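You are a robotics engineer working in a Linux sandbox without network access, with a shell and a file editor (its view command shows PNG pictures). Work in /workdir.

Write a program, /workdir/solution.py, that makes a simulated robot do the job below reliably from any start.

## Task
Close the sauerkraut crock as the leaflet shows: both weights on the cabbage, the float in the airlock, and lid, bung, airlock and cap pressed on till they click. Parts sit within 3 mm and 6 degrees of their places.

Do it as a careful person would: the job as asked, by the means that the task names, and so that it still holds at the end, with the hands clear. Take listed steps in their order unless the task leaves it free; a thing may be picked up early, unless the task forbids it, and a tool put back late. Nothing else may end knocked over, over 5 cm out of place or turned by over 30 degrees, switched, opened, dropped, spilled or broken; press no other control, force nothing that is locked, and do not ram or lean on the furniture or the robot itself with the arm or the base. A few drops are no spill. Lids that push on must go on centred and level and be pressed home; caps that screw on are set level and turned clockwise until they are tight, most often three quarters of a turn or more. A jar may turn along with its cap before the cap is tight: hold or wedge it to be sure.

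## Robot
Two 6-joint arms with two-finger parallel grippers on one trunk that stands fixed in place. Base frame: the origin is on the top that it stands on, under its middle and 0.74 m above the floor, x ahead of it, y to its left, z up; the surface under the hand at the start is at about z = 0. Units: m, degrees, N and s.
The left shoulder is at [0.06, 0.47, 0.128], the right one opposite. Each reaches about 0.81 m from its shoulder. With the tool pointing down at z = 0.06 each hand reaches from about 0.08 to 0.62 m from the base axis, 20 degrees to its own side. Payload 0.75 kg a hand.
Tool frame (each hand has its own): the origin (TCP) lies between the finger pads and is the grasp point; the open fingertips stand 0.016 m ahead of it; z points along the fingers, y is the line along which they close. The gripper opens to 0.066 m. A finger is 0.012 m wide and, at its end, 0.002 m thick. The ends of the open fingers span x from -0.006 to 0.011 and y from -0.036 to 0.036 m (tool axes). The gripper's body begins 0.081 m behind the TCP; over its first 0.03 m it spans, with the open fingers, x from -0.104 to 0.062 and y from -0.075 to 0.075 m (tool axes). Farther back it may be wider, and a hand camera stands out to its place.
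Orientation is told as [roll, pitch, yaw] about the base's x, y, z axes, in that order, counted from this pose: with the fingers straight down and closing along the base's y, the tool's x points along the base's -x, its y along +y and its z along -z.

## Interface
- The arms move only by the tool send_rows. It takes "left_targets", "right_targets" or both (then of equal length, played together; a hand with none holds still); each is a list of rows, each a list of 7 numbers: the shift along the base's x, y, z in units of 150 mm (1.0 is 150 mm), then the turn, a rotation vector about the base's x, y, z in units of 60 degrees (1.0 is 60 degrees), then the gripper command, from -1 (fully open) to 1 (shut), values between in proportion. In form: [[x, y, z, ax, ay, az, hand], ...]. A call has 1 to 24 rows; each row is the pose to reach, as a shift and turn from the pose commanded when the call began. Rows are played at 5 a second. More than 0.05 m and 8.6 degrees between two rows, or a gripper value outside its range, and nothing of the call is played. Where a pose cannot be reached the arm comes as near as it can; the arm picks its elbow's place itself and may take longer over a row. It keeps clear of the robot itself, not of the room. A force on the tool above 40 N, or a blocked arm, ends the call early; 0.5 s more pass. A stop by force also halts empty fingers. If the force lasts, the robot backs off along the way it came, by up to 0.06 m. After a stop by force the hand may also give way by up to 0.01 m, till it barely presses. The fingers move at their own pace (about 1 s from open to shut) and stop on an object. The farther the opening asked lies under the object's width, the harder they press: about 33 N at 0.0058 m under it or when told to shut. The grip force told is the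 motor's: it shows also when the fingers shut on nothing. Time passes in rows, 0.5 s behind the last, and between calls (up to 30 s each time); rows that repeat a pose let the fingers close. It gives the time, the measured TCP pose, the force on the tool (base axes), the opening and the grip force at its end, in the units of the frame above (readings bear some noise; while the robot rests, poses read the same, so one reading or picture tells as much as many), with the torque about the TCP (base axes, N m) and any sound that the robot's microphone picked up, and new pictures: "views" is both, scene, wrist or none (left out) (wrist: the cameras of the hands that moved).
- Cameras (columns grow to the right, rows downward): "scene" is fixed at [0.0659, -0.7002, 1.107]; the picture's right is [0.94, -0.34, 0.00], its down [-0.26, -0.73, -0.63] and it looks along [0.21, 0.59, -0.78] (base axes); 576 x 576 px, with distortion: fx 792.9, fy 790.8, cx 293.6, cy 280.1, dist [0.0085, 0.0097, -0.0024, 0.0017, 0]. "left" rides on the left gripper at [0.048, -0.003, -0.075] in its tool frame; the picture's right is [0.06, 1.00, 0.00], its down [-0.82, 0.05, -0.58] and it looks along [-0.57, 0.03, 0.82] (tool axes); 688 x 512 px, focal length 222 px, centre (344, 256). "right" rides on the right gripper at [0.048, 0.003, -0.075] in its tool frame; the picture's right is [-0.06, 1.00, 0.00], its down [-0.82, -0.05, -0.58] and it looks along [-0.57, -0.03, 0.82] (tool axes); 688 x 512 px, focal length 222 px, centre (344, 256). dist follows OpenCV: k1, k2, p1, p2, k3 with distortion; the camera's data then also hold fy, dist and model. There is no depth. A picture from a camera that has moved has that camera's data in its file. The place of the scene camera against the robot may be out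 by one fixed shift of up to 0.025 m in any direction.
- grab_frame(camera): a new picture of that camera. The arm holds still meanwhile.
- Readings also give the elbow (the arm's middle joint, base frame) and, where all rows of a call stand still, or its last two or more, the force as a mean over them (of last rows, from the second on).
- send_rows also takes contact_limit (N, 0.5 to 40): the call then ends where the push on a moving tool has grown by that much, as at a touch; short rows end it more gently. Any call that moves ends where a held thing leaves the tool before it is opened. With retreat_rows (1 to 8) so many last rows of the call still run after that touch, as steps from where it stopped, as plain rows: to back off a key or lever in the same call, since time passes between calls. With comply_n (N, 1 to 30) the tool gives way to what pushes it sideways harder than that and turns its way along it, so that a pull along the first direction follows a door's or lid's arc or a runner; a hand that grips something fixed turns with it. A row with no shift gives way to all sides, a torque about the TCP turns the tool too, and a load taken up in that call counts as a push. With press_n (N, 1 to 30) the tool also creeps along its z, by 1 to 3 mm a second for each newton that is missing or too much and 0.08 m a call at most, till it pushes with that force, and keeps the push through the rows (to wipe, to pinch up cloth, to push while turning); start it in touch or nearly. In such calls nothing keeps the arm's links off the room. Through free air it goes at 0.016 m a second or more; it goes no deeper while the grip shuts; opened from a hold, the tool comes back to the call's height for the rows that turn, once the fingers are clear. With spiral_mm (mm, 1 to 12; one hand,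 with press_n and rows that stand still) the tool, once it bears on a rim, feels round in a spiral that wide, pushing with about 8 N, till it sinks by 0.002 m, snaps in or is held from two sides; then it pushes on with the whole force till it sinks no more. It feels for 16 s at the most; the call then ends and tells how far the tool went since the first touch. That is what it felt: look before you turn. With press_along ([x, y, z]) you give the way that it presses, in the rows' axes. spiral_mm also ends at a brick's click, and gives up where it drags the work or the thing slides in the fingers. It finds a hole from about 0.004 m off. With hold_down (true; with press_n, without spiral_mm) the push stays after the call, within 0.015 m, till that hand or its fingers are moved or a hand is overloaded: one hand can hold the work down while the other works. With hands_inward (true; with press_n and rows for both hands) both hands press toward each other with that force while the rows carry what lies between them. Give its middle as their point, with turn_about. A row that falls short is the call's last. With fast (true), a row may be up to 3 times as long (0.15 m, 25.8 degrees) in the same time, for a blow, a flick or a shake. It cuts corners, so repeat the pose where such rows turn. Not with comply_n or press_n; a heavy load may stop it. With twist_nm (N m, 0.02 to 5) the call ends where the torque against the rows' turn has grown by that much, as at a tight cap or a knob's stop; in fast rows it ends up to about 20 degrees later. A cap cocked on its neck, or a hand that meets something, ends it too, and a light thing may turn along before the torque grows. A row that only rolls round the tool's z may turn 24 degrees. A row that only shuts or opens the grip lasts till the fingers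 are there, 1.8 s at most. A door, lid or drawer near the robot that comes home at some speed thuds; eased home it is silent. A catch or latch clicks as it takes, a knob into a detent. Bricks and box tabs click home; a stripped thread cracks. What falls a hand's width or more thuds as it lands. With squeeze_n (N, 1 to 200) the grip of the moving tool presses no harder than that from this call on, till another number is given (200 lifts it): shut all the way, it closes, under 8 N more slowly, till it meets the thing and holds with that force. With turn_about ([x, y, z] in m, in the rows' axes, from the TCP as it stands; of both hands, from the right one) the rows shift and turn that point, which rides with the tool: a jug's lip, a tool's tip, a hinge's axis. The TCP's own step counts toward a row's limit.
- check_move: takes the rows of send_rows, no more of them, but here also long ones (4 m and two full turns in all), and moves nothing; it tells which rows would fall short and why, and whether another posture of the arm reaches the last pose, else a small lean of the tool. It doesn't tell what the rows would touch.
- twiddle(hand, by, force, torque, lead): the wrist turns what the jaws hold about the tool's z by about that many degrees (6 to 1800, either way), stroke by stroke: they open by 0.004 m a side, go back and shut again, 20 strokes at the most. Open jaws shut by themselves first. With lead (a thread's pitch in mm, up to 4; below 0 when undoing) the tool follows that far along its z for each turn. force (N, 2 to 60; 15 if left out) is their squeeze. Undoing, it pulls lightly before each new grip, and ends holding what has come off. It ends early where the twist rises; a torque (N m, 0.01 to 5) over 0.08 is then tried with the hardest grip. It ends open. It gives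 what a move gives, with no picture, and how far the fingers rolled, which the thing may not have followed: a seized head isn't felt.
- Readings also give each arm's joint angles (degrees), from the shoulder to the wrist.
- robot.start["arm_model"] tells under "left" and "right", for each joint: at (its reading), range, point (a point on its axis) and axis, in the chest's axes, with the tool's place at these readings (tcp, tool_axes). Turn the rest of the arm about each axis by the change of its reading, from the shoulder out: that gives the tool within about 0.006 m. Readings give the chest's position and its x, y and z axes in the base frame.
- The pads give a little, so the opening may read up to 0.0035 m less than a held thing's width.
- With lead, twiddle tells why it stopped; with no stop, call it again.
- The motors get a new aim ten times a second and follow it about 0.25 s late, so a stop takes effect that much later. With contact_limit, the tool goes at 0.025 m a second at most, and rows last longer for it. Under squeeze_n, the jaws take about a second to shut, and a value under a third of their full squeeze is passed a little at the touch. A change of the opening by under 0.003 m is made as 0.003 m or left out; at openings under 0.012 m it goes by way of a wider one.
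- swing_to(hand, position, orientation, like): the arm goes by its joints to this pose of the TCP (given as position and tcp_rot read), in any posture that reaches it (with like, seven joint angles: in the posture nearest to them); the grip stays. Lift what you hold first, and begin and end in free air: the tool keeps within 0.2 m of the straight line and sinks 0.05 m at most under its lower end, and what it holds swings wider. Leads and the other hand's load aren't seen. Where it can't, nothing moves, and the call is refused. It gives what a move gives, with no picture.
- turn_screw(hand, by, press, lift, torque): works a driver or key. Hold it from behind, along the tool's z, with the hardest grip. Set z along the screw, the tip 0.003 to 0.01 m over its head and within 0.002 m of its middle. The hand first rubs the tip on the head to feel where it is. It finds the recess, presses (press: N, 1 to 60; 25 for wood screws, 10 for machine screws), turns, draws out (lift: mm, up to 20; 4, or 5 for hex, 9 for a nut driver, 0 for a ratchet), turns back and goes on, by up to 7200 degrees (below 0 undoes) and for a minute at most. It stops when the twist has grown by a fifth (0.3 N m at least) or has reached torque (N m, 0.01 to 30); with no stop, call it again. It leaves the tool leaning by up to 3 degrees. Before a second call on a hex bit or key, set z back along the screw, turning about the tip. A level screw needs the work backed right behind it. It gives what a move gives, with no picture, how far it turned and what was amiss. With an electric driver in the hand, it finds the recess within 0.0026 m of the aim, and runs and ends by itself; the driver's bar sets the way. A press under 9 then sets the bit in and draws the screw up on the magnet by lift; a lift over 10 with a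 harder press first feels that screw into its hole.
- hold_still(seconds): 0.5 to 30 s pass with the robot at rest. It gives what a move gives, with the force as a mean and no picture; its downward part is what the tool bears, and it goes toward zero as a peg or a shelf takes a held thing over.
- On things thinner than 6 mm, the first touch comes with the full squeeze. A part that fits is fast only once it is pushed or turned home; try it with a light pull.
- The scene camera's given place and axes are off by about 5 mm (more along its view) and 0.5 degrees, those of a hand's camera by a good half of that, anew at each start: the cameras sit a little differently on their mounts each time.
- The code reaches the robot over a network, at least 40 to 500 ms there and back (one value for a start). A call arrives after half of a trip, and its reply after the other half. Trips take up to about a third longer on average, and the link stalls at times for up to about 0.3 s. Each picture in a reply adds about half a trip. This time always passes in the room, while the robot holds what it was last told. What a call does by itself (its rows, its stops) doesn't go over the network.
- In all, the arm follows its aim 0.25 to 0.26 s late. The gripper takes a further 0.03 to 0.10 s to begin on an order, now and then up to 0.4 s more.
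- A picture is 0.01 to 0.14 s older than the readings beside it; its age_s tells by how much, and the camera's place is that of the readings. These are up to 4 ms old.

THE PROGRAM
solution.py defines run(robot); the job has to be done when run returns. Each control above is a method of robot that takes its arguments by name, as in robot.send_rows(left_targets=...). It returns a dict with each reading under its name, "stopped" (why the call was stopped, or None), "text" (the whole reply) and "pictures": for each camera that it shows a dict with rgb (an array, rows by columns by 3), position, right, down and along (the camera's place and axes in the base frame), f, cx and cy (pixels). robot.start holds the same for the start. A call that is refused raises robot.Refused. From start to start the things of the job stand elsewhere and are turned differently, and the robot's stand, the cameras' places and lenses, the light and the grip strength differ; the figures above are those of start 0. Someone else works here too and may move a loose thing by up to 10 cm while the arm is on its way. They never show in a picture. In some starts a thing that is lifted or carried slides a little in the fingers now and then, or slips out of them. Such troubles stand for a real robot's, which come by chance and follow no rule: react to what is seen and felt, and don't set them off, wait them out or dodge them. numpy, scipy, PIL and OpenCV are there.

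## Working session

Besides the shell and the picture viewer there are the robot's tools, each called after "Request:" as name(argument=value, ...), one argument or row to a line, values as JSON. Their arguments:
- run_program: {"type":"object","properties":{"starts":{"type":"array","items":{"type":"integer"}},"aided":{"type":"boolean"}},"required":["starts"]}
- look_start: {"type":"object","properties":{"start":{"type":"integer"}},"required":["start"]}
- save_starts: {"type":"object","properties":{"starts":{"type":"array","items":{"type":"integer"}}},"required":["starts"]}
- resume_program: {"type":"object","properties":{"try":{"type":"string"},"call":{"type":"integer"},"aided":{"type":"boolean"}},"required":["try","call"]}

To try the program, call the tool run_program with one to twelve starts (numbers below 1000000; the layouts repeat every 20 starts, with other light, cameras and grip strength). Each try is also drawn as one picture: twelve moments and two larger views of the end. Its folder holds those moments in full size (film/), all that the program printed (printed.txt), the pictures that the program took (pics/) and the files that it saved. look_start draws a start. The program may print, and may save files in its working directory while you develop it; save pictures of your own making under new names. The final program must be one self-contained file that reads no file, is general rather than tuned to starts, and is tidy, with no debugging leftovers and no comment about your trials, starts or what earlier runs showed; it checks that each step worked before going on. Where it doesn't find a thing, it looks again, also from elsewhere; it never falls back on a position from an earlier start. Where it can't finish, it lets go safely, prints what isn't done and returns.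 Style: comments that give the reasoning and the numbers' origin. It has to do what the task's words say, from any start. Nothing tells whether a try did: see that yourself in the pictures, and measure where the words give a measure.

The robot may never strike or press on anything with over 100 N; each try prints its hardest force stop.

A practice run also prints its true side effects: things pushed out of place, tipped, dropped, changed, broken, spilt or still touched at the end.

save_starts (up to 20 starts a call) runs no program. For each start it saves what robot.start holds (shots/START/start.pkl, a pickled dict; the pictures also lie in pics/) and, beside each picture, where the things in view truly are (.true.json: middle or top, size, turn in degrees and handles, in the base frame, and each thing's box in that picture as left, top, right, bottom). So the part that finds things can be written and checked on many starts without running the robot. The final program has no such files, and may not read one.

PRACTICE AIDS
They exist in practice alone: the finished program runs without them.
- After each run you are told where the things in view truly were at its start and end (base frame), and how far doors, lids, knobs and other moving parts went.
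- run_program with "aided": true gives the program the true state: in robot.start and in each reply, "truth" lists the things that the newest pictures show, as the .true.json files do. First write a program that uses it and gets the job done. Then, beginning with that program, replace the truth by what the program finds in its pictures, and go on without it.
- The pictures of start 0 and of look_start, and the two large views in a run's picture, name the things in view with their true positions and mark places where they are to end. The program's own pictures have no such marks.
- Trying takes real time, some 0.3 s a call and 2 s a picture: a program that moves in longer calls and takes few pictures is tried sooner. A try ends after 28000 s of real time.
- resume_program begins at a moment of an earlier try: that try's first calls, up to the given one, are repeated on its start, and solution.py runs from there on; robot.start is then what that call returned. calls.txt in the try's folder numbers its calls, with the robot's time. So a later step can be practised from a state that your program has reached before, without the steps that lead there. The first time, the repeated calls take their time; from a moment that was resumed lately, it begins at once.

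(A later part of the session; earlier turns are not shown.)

```bash
cd /workdir/runs; tail -c +14000 032_start414/detail.txt; ls 032_start414 032_start414/film | head -40; sed -n 200,260p 032_start414/calls.txt | cut -c1-170
```

```text
2.9  1.7 -0. ] tilt 0.1/0 sup 0.92
   sits float True [-0.5 -0.7 -0. ]mm [ -0.1   0.  -20. ]deg
== take cap right  2.6 lean 16 at [ 510. -124.    8.] to [179. -96. 217.]
[366] t716 look r gap 66.1 | cap err[-2.2  2.   0.2] tilt 0.6/0 sup 0.99
[368] t718 look r gap 66.1 | cap err[-2.2  2.   0.2] tilt 0.6/0 sup 0.98
   lower -0.8 from [-0.  -0.6 29.6] via [ 0.4 -0.1 20. ] [ 1.8  0.8 14.8] [-0.2 -0.3  5.6] [ 0.2 -0.2  1.8] [ 0.2  0.1 -0.8] ang [-0.3  0.   0. ] F[-0.1 -1.2  5.2]
[377] t731 look r gap 42.3 | held cap err[-3.4  1.6  1. ] tilt 0.8/0 sup 0.93 slid [ 0.1  0.1 -0.2]mm [ 0. -0. -0.]deg
== insert cap at 217.1 q [ 70.  -3.  94.   4.  74. -18.] lean 15
[380] t738 look r gap 42.3 | crock err[-3.1  1.2 -0.4] tilt 0.2/0 sup 0.95 | held cap err[-4.   2.  -0.6] tilt 0.2/0 sup 0.99 slid [ 0. -0. -0.]mm [-0.1  0.   0. ]deg
   lower 0.1 from [-0.5  0.5 33.5] via [-0.5  0.2 25.3] [-0.2 -0.9 16. ] [ 0.2 -0.4  8. ] [ 0.2 -0.4  2.6] [0.3 0.1 0.1] ang [-0.2  0.   0. ] F[2.8 6.  2.8]
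[386] t745 look r gap 42.3 | crock err[-3.1  1.3 -0.5] tilt 0.1/0 sup 0.94 | held cap err[-3.3  1.6 -0.6] tilt 0.2/0 sup 0.97 slid [-0. -0.  0.]mm [-0. -0.  0.]deg
   lower 0.8 from [ 0.1  0.1 18. ] via [ 0.   0.3 11. ] [-0.   0.2  3.5] [-0.  -0.1  0.8] ang [-0.4 -0.1  0.1] F[3.2 6.6 2.4]
   lower 1.8 from [-0.  -0.1  3.3] via [-0.2 -0.5  1.9] [0.1 0.7 1.8] [-0.   0.3  1.8] ang [ 0.3 -0.3 -0. ] F[1.4 6.9 6.3]
     press [ 0.1 -0.2 -0.1]mm [ 0.2 -0.1 -0. ]deg F[ 2.5  5.1 10.1] gap 42.0
     press [ 0.1 -0.3 -0.1]mm [ 0.2 -0.2  0.1]deg F[ 1.2  2.6 11.8] gap 42.0
     press [ 0.3 -0.5 -0.2]mm [ 0.2 -0.3  0. ]deg F[ 1.5 -0.2 12.4] gap 42.0
     press [ 0.2 -0.7 -0.4]mm [ 0.1 -0.4 -0. ]deg F[ 0.8  2.  18.3] gap 42.0
  [398] send_rows: None ['heard: snap']
     press [ 0.  -0.3 -1.3]mm [ 0.1 -0.4  0.1]deg F[ 1.3  3.2 19.5] gap 42.0
     press [-0.2  0.  -1.3]mm [ 0.2 -0.3  0. ]deg F[2.6 3.9 4.7] gap 42.0
[403] t771 look r gap 66.1 | crock err[-2.9  1.1 -0.5] tilt 0.2/0 sup 0.93
The crock is closed.
END MB 256 cpu 71 t 776.0 calls 405
032_start414:
calls.txt
detail.txt
film
film.png
log.pkl
pics
printed.txt
snaps.pkl
solution.py
states.pkl

032_start414/film:
00_0s.png
01_34s.png
02_73s.png
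03_114s.png
04_145s.png
05_183s.png
06_256s.png
07_318s.png
08_394s.png
09_501s.png
10_692s.png
11_776s.png
200 360.9 s grab_frame
201 363.7 s send_rows
202 369.2 s send_rows
203 373.5 s send_rows
204 373.7 s grab_frame
205 375.3 s send_rows
206 377.8 s send_rows
207 379.7 s send_rows
208 385.2 s send_rows
209 388.7 s send_rows
210 388.9 s grab_frame
211 394.3 s send_rows
212 394.5 s grab_frame
213 401.6 s send_rows
214 405.9 s send_rows
215 406.1 s grab_frame
216 411.5 s send_rows
217 411.7 s grab_frame
218 418.4 s send_rows
219 422.1 s send_rows
220 422.3 s grab_frame
221 428.0 s send_rows
222 428.9 s send_rows
223 429.1 s grab_frame
224 434.8 s send_rows
225 437.9 s send_rows
226 438.1 s grab_frame
227 442.7 s send_rows
228 442.9 s grab_frame
229 448.6 s send_rows
230 453.7 s send_rows
231 453.9 s grab_frame
232 456.5 s send_rows
233 456.7 s grab_frame
234 475.7 s send_rows
235 480.4 s send_rows
236 480.6 s grab_frame
237 482.3 s send_rows
238 482.5 s grab_frame
239 484.2 s send_rows
240 485.5 s send_rows
241 486.8 s send_rows
242 488.1 s send_rows
243 491.0 s send_rows
244 491.2 s grab_frame
245 495.1 s send_rows
246 496.4 s send_rows
247 498.3 s send_rows
248 501.0 s send_rows
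249 503.3 s send_rows
250 506.2 s send_rows
251 506.4 s grab_frame
252 511.9 s send_rows
253 512.1 s grab_frame
254 523.6 s send_rows
255 528.1 s send_rows
256 528.3 s grab_frame
257 530.1 s send_rows
258 530.3 s grab_frame
259 531.9 s send_rows
260 533.2 s send_rows
```

```bash
cd /workdir/dev; cat src/10_geometry.py src/50_arm.py
```

```text
"""Close a sauerkraut crock: two weights, then lid, bung, airlock, float and cap.

Both hand cameras first look over the table.  Models of the parts are fitted to
the pictures, which finds the parts and calibrates the arms on them.  Each part
is then taken by the hand that suits it best, measured in the fingers against
the crock, and lowered into place.  A push fit counts as done when it has
clicked, a loose part when it is seen to lie in its place.  After any setback
(a part that was moved, has slipped or doesn't click) the hands are drawn clear
and the step goes on from the state that things are then found in.
"""
import copy
import itertools
from collections import Counter, namedtuple

import cv2
import numpy as np
from scipy import ndimage
from scipy.optimize import lsq_linear
from scipy.spatial.transform import Rotation

# ---------------------------------------------------------------------------
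# Poses: 4x4 matrices, in metres and radians.  Most helpers take whole arrays.
# ---------------------------------------------------------------------------
MM = 0.001
DEG = np.pi / 180
X, Y, Z = np.eye(3)
inv = np.linalg.inv
norm = np.linalg.norm


def shift(offset):
    offset = np.asarray(offset, float)
    pose = np.broadcast_to(np.eye(4), offset.shape[:-1] + (4, 4)).copy()
    pose[..., :3, 3] = offset
    return pose


def turn(axis, angle):
    """Rotation about the x, y or z axis (0, 1, 2)."""
    angle = np.asarray(angle, float)
    pose = shift(np.zeros(angle.shape + (3,)))
    i, j = (axis + 1) % 3, (axis + 2) % 3
    pose[..., i, i] = pose[..., j, j] = np.cos(angle)
    pose[..., j, i] = np.sin(angle)
    pose[..., i, j] = -np.sin(angle)
    return pose


def from_twist(twist):
    """Pose from six numbers: a shift and a rotation vector."""
    pose = shift(twist[..., :3])
    pose[..., :3, :3] = Rotation.from_rotvec(twist[..., 3:]).as_matrix()
    return pose


def to_twist(pose):
    return np.concatenate([pose[..., :3, 3], Rotation.from_matrix(pose[..., :3, :3]).as_rotvec()], -1)


def between(start, end):
    """Shift and turn from one pose to another, both along the base's axes."""
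    step = shift(end[..., :3, 3] - start[..., :3, 3])
    step[..., :3, :3] = end[..., :3, :3] @ np.swapaxes(start[..., :3, :3], -1, -2)
    return to_twist(step)


def nudged(pose, twist):
    """The pose shifted and turned about its own origin, along the base's axes."""
    result = shift(pose[..., :3, 3] + twist[..., :3])
    result[..., :3, :3] = Rotation.from_rotvec(twist[..., 3:]).as_matrix() @ pose[..., :3, :3]
    return result


def carry(pose, points):
    return np.asarray(points) @ np.swapaxes(pose[..., :3, :3], -1, -2) + (
        pose[..., None, :3, 3] if pose.ndim > 2 else pose[:3, 3])


def raised(pose, height):
    return shift(Z * height) @ pose


def axes_pose(axes, position):
    """Pose from rounded axes (columns), made square again."""
    u, _, vt = np.linalg.svd(axes)
    pose = shift(position)
    pose[:3, :3] = u @ vt
    return pose


def lean_of(pose):
    """Angle between a pose's z axis and the vertical."""
    return np.arccos(np.clip(pose[..., 2, 2], -1, 1))


# ---------------------------------------------------------------------------
# The arms.  Link lengths are those of robot.start["arm_model"] turned back to
# zero readings, where the arm points straight up.  Here q holds the six moving
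# joints, with signs chosen so that both arms obey the same formulas.
# ---------------------------------------------------------------------------
SIDES = ("left", "right")
SHOULDER = {"left": np.array([0.06, 0.47, 0.128]), "right": np.array([0.06, -0.47, 0.128])}
UPPER_ARM = np.array([0.0595, 0.0, 0.3])
FOREARM = 0.3
HAND_LENGTH = 0.1998
FULL_REACH = norm(UPPER_ARM) + FOREARM
# The back of the elbow as a ball: how far up the upper arm it is, and its radius.
ELBOW_BACK = (0.29, 0.05)
# The joint ranges less a few degrees for sag and zero errors; the wrist's pitch
# also stays off 0, where the two roll joints line up.
Q_LOW = np.array([-168, -60, 5, -168, 14, -168]) * DEG
Q_HIGH = np.array([168, 68, 170, 168, 122, 168]) * DEG
TOOL_DOWN = turn(1, np.pi)
# The hand cameras in the tool frame, as the interface gives them (right, down, along).
CAMERA_MOUNT = {
    "left": axes_pose([[0.0601, -0.8166, -0.574], [0.9982, 0.0492, 0.0345], [0, -0.575, 0.8181]],
                      [0.0476, -0.0029, -0.0751]),
    "right": axes_pose([[-0.0601, -0.8166, -0.574], [0.9982, -0.0492, -0.0345], [0, -0.575, 0.8181]],
                       [0.0476, 0.0029, -0.0751])}


def links(side, q):
    """The frame after each of the six joints."""
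    q = np.moveaxis(np.asarray(q), -1, 0)
    frames = [shift(SHOULDER[side]) @ turn(2, q[0])]
    frames.append(frames[-1] @ turn(1, q[1]))
    frames.append(frames[-1] @ shift(UPPER_ARM) @ turn(1, q[2]))
    frames.append(frames[-1] @ shift(Z * FOREARM) @ turn(2, q[3]))
    frames.append(frames[-1] @ turn(1, q[4]))
    frames.append(frames[-1] @ turn(2, q[5]))
    return frames


def forward(side, q):
    return links(side, q)[-1] @ shift(Z * HAND_LENGTH)


def jacobian(side, q, point):
    """Shift of a point on the hand, and the hand's turn, for each joint (..., 6, 6)."""
    columns = []
    for frame, k in zip(links(side, q), (2, 1, 1, 2, 1, 2)):
        axis = frame[..., :3, k]
        columns.append(np.concatenate([np.cross(axis, point - frame[..., :3, 3]), axis], -1))
    return np.stack(columns, -1)


def inverse(side, tool, longest=FULL_REACH):
    """Elbow-up joint angles for tool poses, and how far the wrist is from the shoulder.

    Where that is more than the longest span allowed, the wrist stops short."""
    wrist = tool[..., :3, 3] - HAND_LENGTH * tool[..., :3, 2] - SHOULDER[side]
    span = norm(wrist, axis=-1)
    upper, bend, used = norm(UPPER_ARM), np.arctan2(UPPER_ARM[0], UPPER_ARM[2]), np.minimum(span, longest)
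    at_shoulder = np.arccos(np.clip((upper**2 + used**2 - FOREARM**2) / (2 * upper * used), -1, 1))
    at_elbow = np.arccos(np.clip((upper**2 + FOREARM**2 - used**2) / (2 * upper * FOREARM), -1, 1))
    waist = np.arctan2(wrist[..., 1], wrist[..., 0])
    shoulder = np.arccos(wrist[..., 2] / span) - at_shoulder - bend
    elbow = np.pi - at_elbow + bend
    rest = turn(1, -shoulder - elbow) @ turn(2, -waist) @ tool
    return np.stack([waist, shoulder, elbow, np.arctan2(rest[..., 1, 2], rest[..., 0, 2]), lean_of(rest),
                     np.arctan2(rest[..., 2, 1], -rest[..., 2, 0])], -1), span


def aimed(position, heading, lean):
    """Tool pose with level jaws; it leans towards the heading, with the camera on the low side."""
    return shift(position) @ turn(2, heading) @ turn(1, -np.asarray(lean)) @ TOOL_DOWN


# The fingers, measured in the hand cameras' pictures.  Their ends are 11 mm wide
# and toe in, so they bear on a thing just behind the tips, a little off the TCP.
FINGER_TIP = 0.0162
FINGER_MIDDLE = np.array([0.0037, -0.001, 0.0])
OPEN_GAP = 0.066


def on_fingers(points, gap):
    """Points given as (x, outwards from the pad, z, ...), placed on both fingers."""
    both = []
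    for sign in (-1, 1):
        placed = np.array(points, float)
        placed[:, 1] = sign * (placed[:, 1] + gap / 2) + FINGER_MIDDLE[1]
        both.append(placed)
    return both


def hand_balls(gap):
    """Balls (x, y, z, radius) that fill the hand, in the tool frame; the first four are the tips."""
    tips = on_fingers([(0.0005, 0.002, 0.0137, 0.0025), (0.007, 0.002, 0.0137, 0.0025)], gap)
    fingers = on_fingers([(-0.002, 0.005, 0.002, 0.005), (0.008, 0.005, 0.002, 0.005),
                          (-0.005, 0.009, -0.014, 0.008), (0.009, 0.009, -0.014, 0.008),
                          (-0.01, 0.014, -0.035, 0.011), (0.013, 0.014, -0.035, 0.011),
                          (-0.016, 0.017, -0.06, 0.015), (0.018, 0.017, -0.06, 0.015)], gap)
    rail = [(x, y, -0.097, 0.021) for x in (-0.015, 0.015) for y in (-0.06, -0.03, 0, 0.03, 0.06)]
    cameras = [(0.053, 0, -0.089, 0.014), (-0.052, 0, -0.13, 0.018)]
    cameras += [(-0.084, y, -0.122, 0.025) for y in (-0.008, 0.008)]
    wrist = [(0, 0, -0.135, 0.032), (0, 0, -0.17, 0.036), (0, 0, -0.205, 0.042)]
    return np.vstack(tips + fingers + [rail, cameras, wrist])


def arm_balls(side, q, gap):
    """Centres and radii of the balls that fill the hand, the forearm and the elbow."""
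    frames = links(side, q)
    hand = hand_balls(gap)
    forearm = np.outer(np.linspace(0, 0.25, 6), Z)
    centres = [carry(frames[-1] @ shift(Z * HAND_LENGTH), hand[:, :3]), carry(frames[2], forearm),
               carry(frames[1], np.outer([ELBOW_BACK[0], 0.2], Z))]
    return np.concatenate(centres, -2), np.r_[hand[:, 3], 0.055, 0.04, 0.03, 0.03, 0.035, 0.04, ELBOW_BACK[1], 0.035]


# ---------------------------------------------------------------------------
# Moving.
# ---------------------------------------------------------------------------
class Setback(Exception):
    """A step went wrong in a way that another attempt may mend."""


# The longest row: a little under the interface's 0.05 m and 8.6 degrees.
ROW = np.array([0.042, 7.2 * DEG])
ROW_UNITS = np.repeat([0.15, 60 * DEG], 3)
# N m for each radian that a joint is held back from its aim, from the torque readings under a push.
STIFFNESS = np.array([60, 230, 250, 22, 80, 12])
# How far each joint sags for each metre of lever at the hand's middle: by the arm's own
# weight, and with a weight or the lid in the fingers.  At long reach that comes to 2 or 3 cm.
SAG, LOADED_SAG = np.array([[0, 2.6, 1.5, 7, 3, 0], [0, 3.2, 2.1, 12, 6, 0]]) * DEG
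FULL_SQUEEZE = 200  # the interface's number for no limit
FORCE_STOP = 40  # N at which the robot ends a call
# What counts as the same miss in a fine move: sideways, in height, in tilt and in turn.
FINE = np.array([0.3 * MM, 0.3 * MM, MM, DEG, DEG, 0.5 * DEG])


def dead_band(q):
    """How far friction lets each joint rest behind its aim: half the motion lost when it turns back.

    The shoulder's grows with its load, that is with the wrist's reach.  The wrist joints run freely."""
    reach = norm(links("left", q)[3][..., :2, 3] - SHOULDER["left"][:2], axis=-1)
    return (np.array([0.26, 0.05, 0.45, 0, 0, 0]) + 1.45 * reach[..., None] * np.eye(6)[1]) * DEG


def length_of(twist):
    """How far a twist shifts, and how far it turns."""
    return np.stack([norm(twist[..., :3], axis=-1), norm(twist[..., 3:], axis=-1)], -1)


def densely(path, step):
    """Joint angles along straight legs through the path, at most a step apart."""
    legs = [np.linspace(start, end, 2 + int(abs(end - start).max() / step))[1:] for start, end in zip(path, path[1:])]
    return np.vstack([path[0], *legs])


class Arm:
    def __init__(self, robot, world, side):
        self.robot, self.world, self.side = robot, world, side
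        self.offsets = []  # of the camera's reading from the tool's, which has a small fixed error
        self.read(robot.start)
        self.load = None  # the part in the fingers
        self.width = 0.0  # how wide it is between them
        self.in_hand = None  # its pose in the tool frame
        self.aim = self.q + self.sag(self.q)  # the joint angles that the motors are aiming at
        self.lead = np.zeros(6)  # how far friction keeps them behind that, by the way that they last moved
        self.grip = -1.0
        self.clicks = 0
        self.popped = False  # whether a push fit was heard to come apart

    def read(self, reply):
        turned = Rotation.from_euler("xyz", reply[self.side + "_tcp_rot"], degrees=True).as_matrix()
        self.reading = axes_pose(turned, reply[self.side + "_position"]) @ TOOL_DOWN
        offset = np.median(self.offsets, axis=0) if self.offsets else np.zeros(6)
        self.q = inverse(self.side, nudged(self.reading, offset))[0]
        self.gap = reply[self.side + "_finger_gap"]
        self.force = np.array(reply[self.side + "_force"])

    @property
    def tool(self):
        return self.world.tool(self.side, self.q)

    def sag(self, q):
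        middle = (forward(self.side, q) @ shift(-Z * HAND_LENGTH / 2))[..., :3, 3]
        heavy = self.load and self.load.shape in (WEIGHT, LID)
        return jacobian(self.side, q, middle)[..., 2, :] * (LOADED_SAG if heavy else SAG)

    def send(self, aims, **options):
        """Play joint aims as rows.  Returns why the robot stopped early, if it did."""
        for first in range(0, len(aims), 24):
            batch = np.array(aims[first:first + 24])
            rows = between(forward(self.side, self.aim), forward(self.side, batch)) / ROW_UNITS
            rows = np.c_[rows, np.full(len(rows), self.grip)]
            try:
                reply = self.robot.send_rows(**{self.side + "_targets": rows.tolist()}, views="none", **options)
            except self.robot.Refused as refusal:
                raise Setback(f"a move of the {self.side} arm was refused: {refusal}") from refusal
            self.read(reply)
            heard = str(reply.get("heard"))
            self.clicks += "snap" in heard or "click" in heard
            self.popped |= "pop" in heard
            for aim, band in zip(batch, dead_band(batch)):
                self.aim, self.lead = aim, np.clip(self.lead + aim - self.aim, -band, band)
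            # After a stop, or a row that fell short, the robot counts from where the tool is.
            if reply["stopped"] or "out of reach" in reply["text"]:
                self.aim, self.lead = self.q, np.zeros(6)
                return reply["stopped"] or "out of reach"
        return None

    def off_walls(self, path):
        """The path with the upper arm leant back no farther than the walls allow; the forearm keeps its slope."""
        sideways = np.sin(path[:, 0])
        room = abs(np.where(sideways > 0, *self.world.walls) - SHOULDER[self.side][1]) - ELBOW_BACK[1]
        limit = np.arcsin(room / np.maximum(ELBOW_BACK[0] * abs(sideways), room))
        return path + np.outer(np.maximum(-limit - path[:, 1], 0), [0, 1, -1, 0, 0, 0])

    def follow(self, path, pace=1.0, rest=1):
        """Move through free air along a path of joint angles, easing in and out, at this share of the top speed."""
        path = self.off_walls(densely([self.q, *path], 0.25 * DEG))
        leads = [self.lead]
        for step, band in zip(np.diff(path, axis=0), dead_band(path[1:])):
            leads.append(np.clip(leads[-1] + 5 * step, -band, band))
        aims = np.vstack([self.aim, (path + leads + self.sag(path))[1:]])
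        poses = forward(self.side, aims)
        progress = np.r_[0, np.cumsum((length_of(between(poses[:-1], poses[1:])) / ROW).max(1) + 1e-9)]
        share = np.linspace(0, 1, 2 + int(1.5 * progress[-1] / pace))[1:]
        marks = np.r_[3 * share**2 - 2 * share**3, np.ones(rest)] * progress[-1]
        stopped = self.send(np.stack([np.interp(marks, progress, joint) for joint in aims.T], 1))
        if stopped and "blocked" in stopped:
            # A few degrees back along the way take the arm off what it has met.
            self.send(aims[abs(path - self.q).max(1).argmin()::-8][:4])
        if stopped:
            raise Setback(f"the {self.side} arm was stopped: {stopped}")
        # Counting from where the arm has got to keeps the errors of these estimates from adding up.
        self.aim = self.q + self.lead + self.sag(self.q)

    def glide(self, tool, pace=0.3):
        """Move straight to a pose through free air; it lands within some millimetres."""
        step = between(self.tool, tool)
        shares = np.linspace(0, 1, 2 + int((length_of(step) / [0.01, 3 * DEG]).max()))[1:]
        path = self.world.joints(self.side, nudged(self.tool, np.outer(shares, step)))[0]
        self.follow(np.clip(path, Q_LOW - 5 * DEG, Q_HIGH + 3 * DEG), pace)

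    def rise(self, height):
        self.glide(raised(self.tool, height))

    def levers(self, spot):
        return jacobian(self.side, self.q + self.world.errors[UNKNOWNS[self.side]][:6], carry(self.tool, spot))

    def lower(self, tool, spot, within=MM, step=7 * MM):
        """Come down to a pose in short steps, with a spot of the tool frame kept right over its place.

        The three big joints stick by millimetres whenever they turn back, so each keeps to its way
        unless it is far out, and the wrist mends the rest.  It ends early where the hand stops
        following, at about 10 N.  Returns how high the spot still is."""
        stalls, behind = 0, 0.0
        for _ in range(8 + int(length_of(between(self.tool, tool))[0] / step)):
            miss = between(self.tool @ shift(spot), tool @ shift(spot))
            height, aside, levers = -miss[2], norm(miss[:2]), self.levers(spot)
            if (aside < within and height < MM) or (stalls > 1 and behind > min(9 * MM, 2 * height)):
                break
            way = np.linalg.solve(levers, miss)
            far = abs(way) > (0.3 if height > 9 * MM else 0.9) * DEG
            lead = np.sign(np.where(far | (self.lead == 0), way, self.lead)) * dead_band(self.q)
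            # Less than the whole rest is asked for, since a joint that breaks loose adds to it.
            drop = min(step, height if height < 3 * MM else 0.7 * height)
            if aside > within + 0.2 * height or (lead * self.lead < 0).any():
                drop = min(drop, 0.2 * height)
            wanted = np.r_[0.8 * miss[:2], -drop, 0.5 * miss[3:]]
            bounds = np.where(lead > 0, 0, -4 * DEG), np.where(lead < 0, 0, 4 * DEG)
            change = lsq_linear(np.vstack([levers / FINE[:, None], np.eye(6) / (4 * DEG)]),
                                np.r_[wanted / FINE, np.zeros(6)], bounds).x
            if self.send([self.aim + change + lead - self.lead] * 3):
                break
            asked, sunk = -levers[2] @ change, height + between(self.tool @ shift(spot), tool @ shift(spot))[2]
            behind = max(0, behind + asked - sunk)
            stalls = stalls + 1 if sunk < 0.3 * asked or asked < 0.5 * MM < behind else 0
        return -between(self.tool @ shift(spot), tool @ shift(spot))[2]

    def press(self, spot, travel, shove=False):
        """Push straight down at a spot, harder and harder, until something clicks.  Returns whether it did.

        Each joint's aim runs ahead by just what makes it bear its share, so the hand neither
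        tips nor pushes sideways.  The push ends if the spot sinks by more than this travel.
        The force reading includes friction, so the robot's stop can come too soon for a stiff
        fit; a shove adds the last 15 N in a single row, which the stop is too slow to prevent."""
        clicks, start, height = self.clicks, self.aim, carry(self.tool, spot)[2]
        down = np.linalg.solve(self.levers(spot), -np.eye(6)[2])
        per_newton = -self.levers(spot)[2] / STIFFNESS
        stopped, sunk = None, 0.0
        for force in np.arange(5, 60, 4):
            aim = start + sunk * down + force * per_newton
            stopped = self.send([(self.aim + aim) / 2, aim, aim])
            sunk = np.clip(height - carry(self.tool, spot)[2], sunk, sunk + 6 * MM)
            if stopped or self.clicks > clicks or sunk > travel:
                break
            if norm(self.force) > FORCE_STOP - 6:
                stopped = self.send([aim + 15 * per_newton] * 3) if shove else None
                break
        if not stopped:
            self.send(np.linspace(self.aim, start + sunk * down, 7)[1:])
        return self.clicks > clicks

    def set_gap(self, gap, squeeze=FULL_SQUEEZE):
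        """Open or shut the fingers to this gap; at 0 they grip with the squeeze given."""
        self.grip = float(np.clip(1 - 2 * gap / OPEN_GAP, -1, 1))
        self.send([self.aim] * 5, squeeze_n=squeeze)
```

```bash
cd /workdir/dev; cat src/60_plan.py
```

```text
# ---------------------------------------------------------------------------
# Planning: which hand takes a part how, and by which way it gets there.
# ---------------------------------------------------------------------------
# The spot on the pads that bears on a part, and how far the pads' corners reach beyond it.
PAD = FINGER_MIDDLE + Z * 0.012
PAD_AHEAD, PAD_ASIDE = FINGER_TIP - PAD[2], 5.5 * MM
SPINS = turn(2, np.arange(-180, 180, 10) * DEG)
HOVER = 0.05
RELEASE = 0.01  # how much wider than the part the fingers open to let it go
CRACK = 3.2 * MM  # just over the least change of the opening that the gripper makes
# The mast between the arms, as (x, y, z, radius).
MAST = np.array([(-0.2 * z, 0, z, 0.05) for z in np.arange(0, 0.5, 0.04)])
FINGER_BALLS, HAND_BALLS = 12, len(hand_balls(0))

# A way to hold a part: the width that is gripped, the gap to come with, the squeeze in N, and
# the tool's poses in the part's frame.
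Hold = namedtuple("Hold", "width opening squeeze grasps")
Plan = namedtuple("Plan", "cost part arm hold grasp goal")


def spins_of(shape):
    return SPINS if shape.round else np.eye(4)[None]


def across(shape, lowest):
    """Grasps at every lean about the line on which the fingers close, with their tips down to this height."""
    leans = (np.arange(-50, 51, 10) if shape in (WEIGHT, LID) else np.arange(-180, 180, 7.5)) * DEG
    corner = PAD_AHEAD * abs(np.cos(leans)) + PAD_ASIDE * abs(np.sin(leans))
    # Taken from below, a part stands on its top, and the tips have to stay off the table.
    heights = np.minimum(lowest + corner, np.where(abs(leans) > np.pi / 2, shape.height - 3 * MM - corner, np.inf))
    poses = aimed(np.outer(heights, Z) + shape.middle * Y, 0, leans) @ shift(-PAD)
    if shape.round:
        return poses
    return np.vstack([poses, shift(shape.middle) @ turn(2, np.pi) @ shift(-shape.middle) @ poses])


# The fingertips stay 2 to 3 mm above what lies below them.  The rubber and
# the thin plastic are held lightly, so that they keep their shape.
HOLDS = {shape: Hold(width * MM, opening * MM, squeeze, across(shape, lowest * MM))
         for shape, width, opening, squeeze, lowest in [
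             (WEIGHT, 12, 27, FULL_SQUEEZE, 17.5), (LID, 46, 66, FULL_SQUEEZE, 22.5), (BUNG, 36, 60, 9, 18),
             (CUP, 37, 54, 14, 46), (FLOAT, 23, 50, 12, 26), (CAP, 44, 66, 14, 3)]}
# An airlock that lies crosswise at the end of the arm's reach can still be
# fetched by the two ends of its barrel, with the fingertips just short of the stem.
BY_ENDS = Hold(55 * MM, OPEN_GAP, 14,
               shift(BARREL) @ turn(0, [np.pi / 2, -np.pi / 2]) @ shift(-PAD - Z * (7 * MM + PAD_AHEAD)))


class Planner:
    def __init__(self, world, arms):
        self.world, self.arms = world, arms
        self.shunned = []  # tool poses at which something went wrong

    def other(self, arm):
        return self.arms[1 - self.arms.index(arm)]

    def parked(self, arm):
        """Out at the arm's own side, high enough to be over everything, looking across the table."""
        out = np.sign(SHOULDER[arm.side][1])
        return self.world.joints(arm.side, aimed([0.32, out * 0.45, 0.29], -out * 70 * DEG, 0))[0]

    def room_for(self, points, but=()):
        """Distance from points to the table and to all that stands on it."""
        room = np.minimum(points[..., 2], self.world.room_at(points))
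        for part in self.world.parts:
            if part not in but:
                room = np.minimum(room, part.shape.distance(carry(inv(part.pose), points)))
        return room

    def clearance(self, arm, q, gap, other_q, but=()):
        """The least room around the arm.  All but the fingers' ends count as 5 mm thicker."""
        centres, radii = self.world.balls(arm.side, q, gap)
        radii = radii + 5 * MM * (np.arange(len(radii)) >= FINGER_BALLS)
        room = np.minimum(centres[..., 1] - self.world.walls[0], self.world.walls[1] - centres[..., 1]) + 5 * MM
        room[..., :HAND_BALLS] = np.minimum(room[..., :HAND_BALLS], self.room_for(centres[..., :HAND_BALLS, :], but))
        others, sizes = self.world.balls(self.other(arm).side, other_q, OPEN_GAP)
        for *centre, size in np.vstack([np.c_[others, sizes][FINGER_BALLS:], MAST]):
            room = np.minimum(room, norm(centres - centre, axis=-1) - size)
        return (room - radii).min(-1)

    def effort(self, arm, tools, gap, but=()):
        """How awkward it is to come down to these tool poses; infinite where it can't be done."""
        q, span = self.world.joints(arm.side, np.stack([tools, raised(tools, HOVER)]))
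        spare = np.minimum(q - Q_LOW, Q_HIGH - q).min((0, -1))
        stretch = FULL_REACH - span.max(0)
        # Jaws that aren't level would meet a lying part one before the other.
        askew, lean = tools[..., 2, 1], lean_of(tools @ TOOL_DOWN)
        # A camera that looks level hardly sees the crock below the load, nor how far off the load is.
        downwards = -(tools @ CAMERA_MOUNT[arm.side])[..., 2, 2]
        possible = (spare > 0) & (stretch > 0.01) & (abs(askew) < 0.36) & (lean < 100 * DEG) & (downwards > -0.1)
        room = np.full(possible.shape, -1.0)
        room[possible] = self.clearance(arm, q[:, possible], gap, self.parked(self.other(arm)), but).min(0)
        # The forearm's roll is the softest joint, so the tool should lean in the arm's plane.
        cost = (0.02 / np.maximum(stretch, 0.01) + np.exp(-spare / (5 * DEG)) + 3 * np.sin(q[0, ..., 3]) ** 2
                + 0.05 * q[0, ..., 5] ** 2 + lean**2 + 200 * askew**2 + 3 * np.exp(-np.maximum(room, 0) / 0.004)
                + 5 * np.maximum(0.3 - downwards, 0))
        for tool in self.shunned:
            near = norm(tools[..., :3, 3] - tool[:3, 3], axis=-1) < 0.08
            cost = cost + 2 * near * np.exp(-norm(tools[..., :3, :3] - tool[:3, :3], axis=(-2, -1)) ** 2 / 0.4)
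        return np.where(room > 0, cost, np.inf)

    def efforts(self, part, pose, hold, gap):
        """The effort for each arm, each turn about a round part's axis and each grasp, with the part at a pose."""
        tools = pose @ spins_of(part.shape)[:, None] @ hold.grasps
        costs = np.array([self.effort(arm, tools, gap, [part]) for arm in self.arms])
        if part.shape is FLOAT:
            # From near its axis the camera would see only its top, and not how it leans.
            off_axis = norm((hold.grasps @ CAMERA_MOUNT["left"])[:, :2, 3], axis=1)
            costs += 2 * np.exp(-(off_axis / 0.03) ** 4)
        return costs

    def plans(self, part, hold, goals):
        """For each goal, the best plan to take the part there."""
        taking, plans = self.efforts(part, part.pose, hold, hold.opening), []
        for goal in goals:
            costs = taking.min(1) + self.efforts(part, goal, hold, hold.width + RELEASE).min(1)
            arm, grasp = np.unravel_index(costs.argmin(), costs.shape)
            spin = spins_of(part.shape)[taking[arm, :, grasp].argmin()]
            plans.append(Plan(costs.min(), part, self.arms[arm], hold, spin @ hold.grasps[grasp], goal))
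        return plans

    def spare_places(self, part):
        """Poses in which the part could be laid on bare table, with room for the fingers around it."""
        spots = TABLE[::7, ::7][self.world.bare[::7, ::7]]
        spots = spots[(spots[:, 0] > 0.15) & (spots[:, 0] < 0.55) & (abs(spots[:, 1]) < 0.45)]
        room = self.world.room_at(spots)
        for other in self.world.parts:
            if other is not part:
                room = np.minimum(room, norm((spots - other.middle)[:, :2], axis=1) - other.shape.radius)
        spots = spots[np.argsort(-room)[:max(3, np.count_nonzero(room > max(part.shape.radius, 0.04) + 0.04))]][:24]
        # A part that has tipped over may take several moves to right; none of them tips it further.
        usual, *fallen = RESTS[part.shape]
        rests = [usual] + [rest for rest in fallen if lean_of(rest) < lean_of(part.pose) + 45 * DEG]
        return np.array([shift(spot) @ spin @ rest for rest in rests for spot in spots
                         for spin in (SPINS[::4] if lies(rest) or not part.shape.round else SPINS[:1])])

    def relay(self, part, goals):
        """The plan to lay the part where it is best taken anew, for one of the goals; its cost is that of both ways."""
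        usual, places, plans = HOLDS[part.shape], self.spare_places(part), []

        def efforts(poses, hold, gap):
            return np.array([self.efforts(part, pose, hold, gap).min(1) for pose in poses])

        stopping = efforts(places, usual, usual.opening)
        onwards = (stopping + efforts(goals, usual, usual.width + RELEASE).min(0)).min((1, 2))
        for hold in [usual, BY_ENDS] if part.shape is CUP and lies(part.pose) else [usual]:
            # The usual hold is the surer one.
            laying = stopping if hold is usual else efforts(places, hold, hold.opening) + 5
            costs = (efforts([part.pose], hold, hold.opening) + laying).min((1, 2)) + onwards
            plans.append(self.plans(part, hold, [places[costs.argmin()]])[0]._replace(cost=costs.min()))
        return min(plans, key=lambda plan: plan.cost)

    def route(self, arm, end):
        """Joint angles for a way up, across and down: the lowest with room to spare."""
        ends = np.array([arm.q, end])
        tools = self.world.tool(arm.side, ends)
        far = norm(tools[0, :3, 3] - tools[1, :3, 3]) > 0.08
        best = None
        for height in ([] if far else [0.0]) + [0.17, 0.21, 0.25, 0.29, 0.33]:
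            tops = shift(np.outer(np.maximum(height - tools[:, 2, 3], 0), Z)) @ tools
            path = [ends[0], *np.clip(self.world.joints(arm.side, tops)[0], Q_LOW, Q_HIGH), ends[1]]
            q = arm.off_walls(densely(path, 2 * DEG))
            room = self.clearance(arm, q, arm.gap, self.other(arm).q)
            along = self.world.tool(arm.side, q)
            if arm.load:
                outline = carry(along @ arm.in_hand, np.vstack(arm.load.shape.pieces)[::3])
                room = np.minimum(room, self.room_for(outline).min(-1))
            # Near its ends the way can't have more room than they have.
            gone = norm(along[:, None, :3, 3] - tools[:, :3, 3], axis=-1)
            shortfall = (np.minimum(0.04 if arm.load else 0.03, (room[[0, -1]] + 0.25 * gone).min(1)) - room).max()
            if best is None or shortfall < best[0] - 2 * MM:
                best = shortfall, room.min(), path
            if shortfall < 3 * MM:
                break
        return best[2][1:]
```

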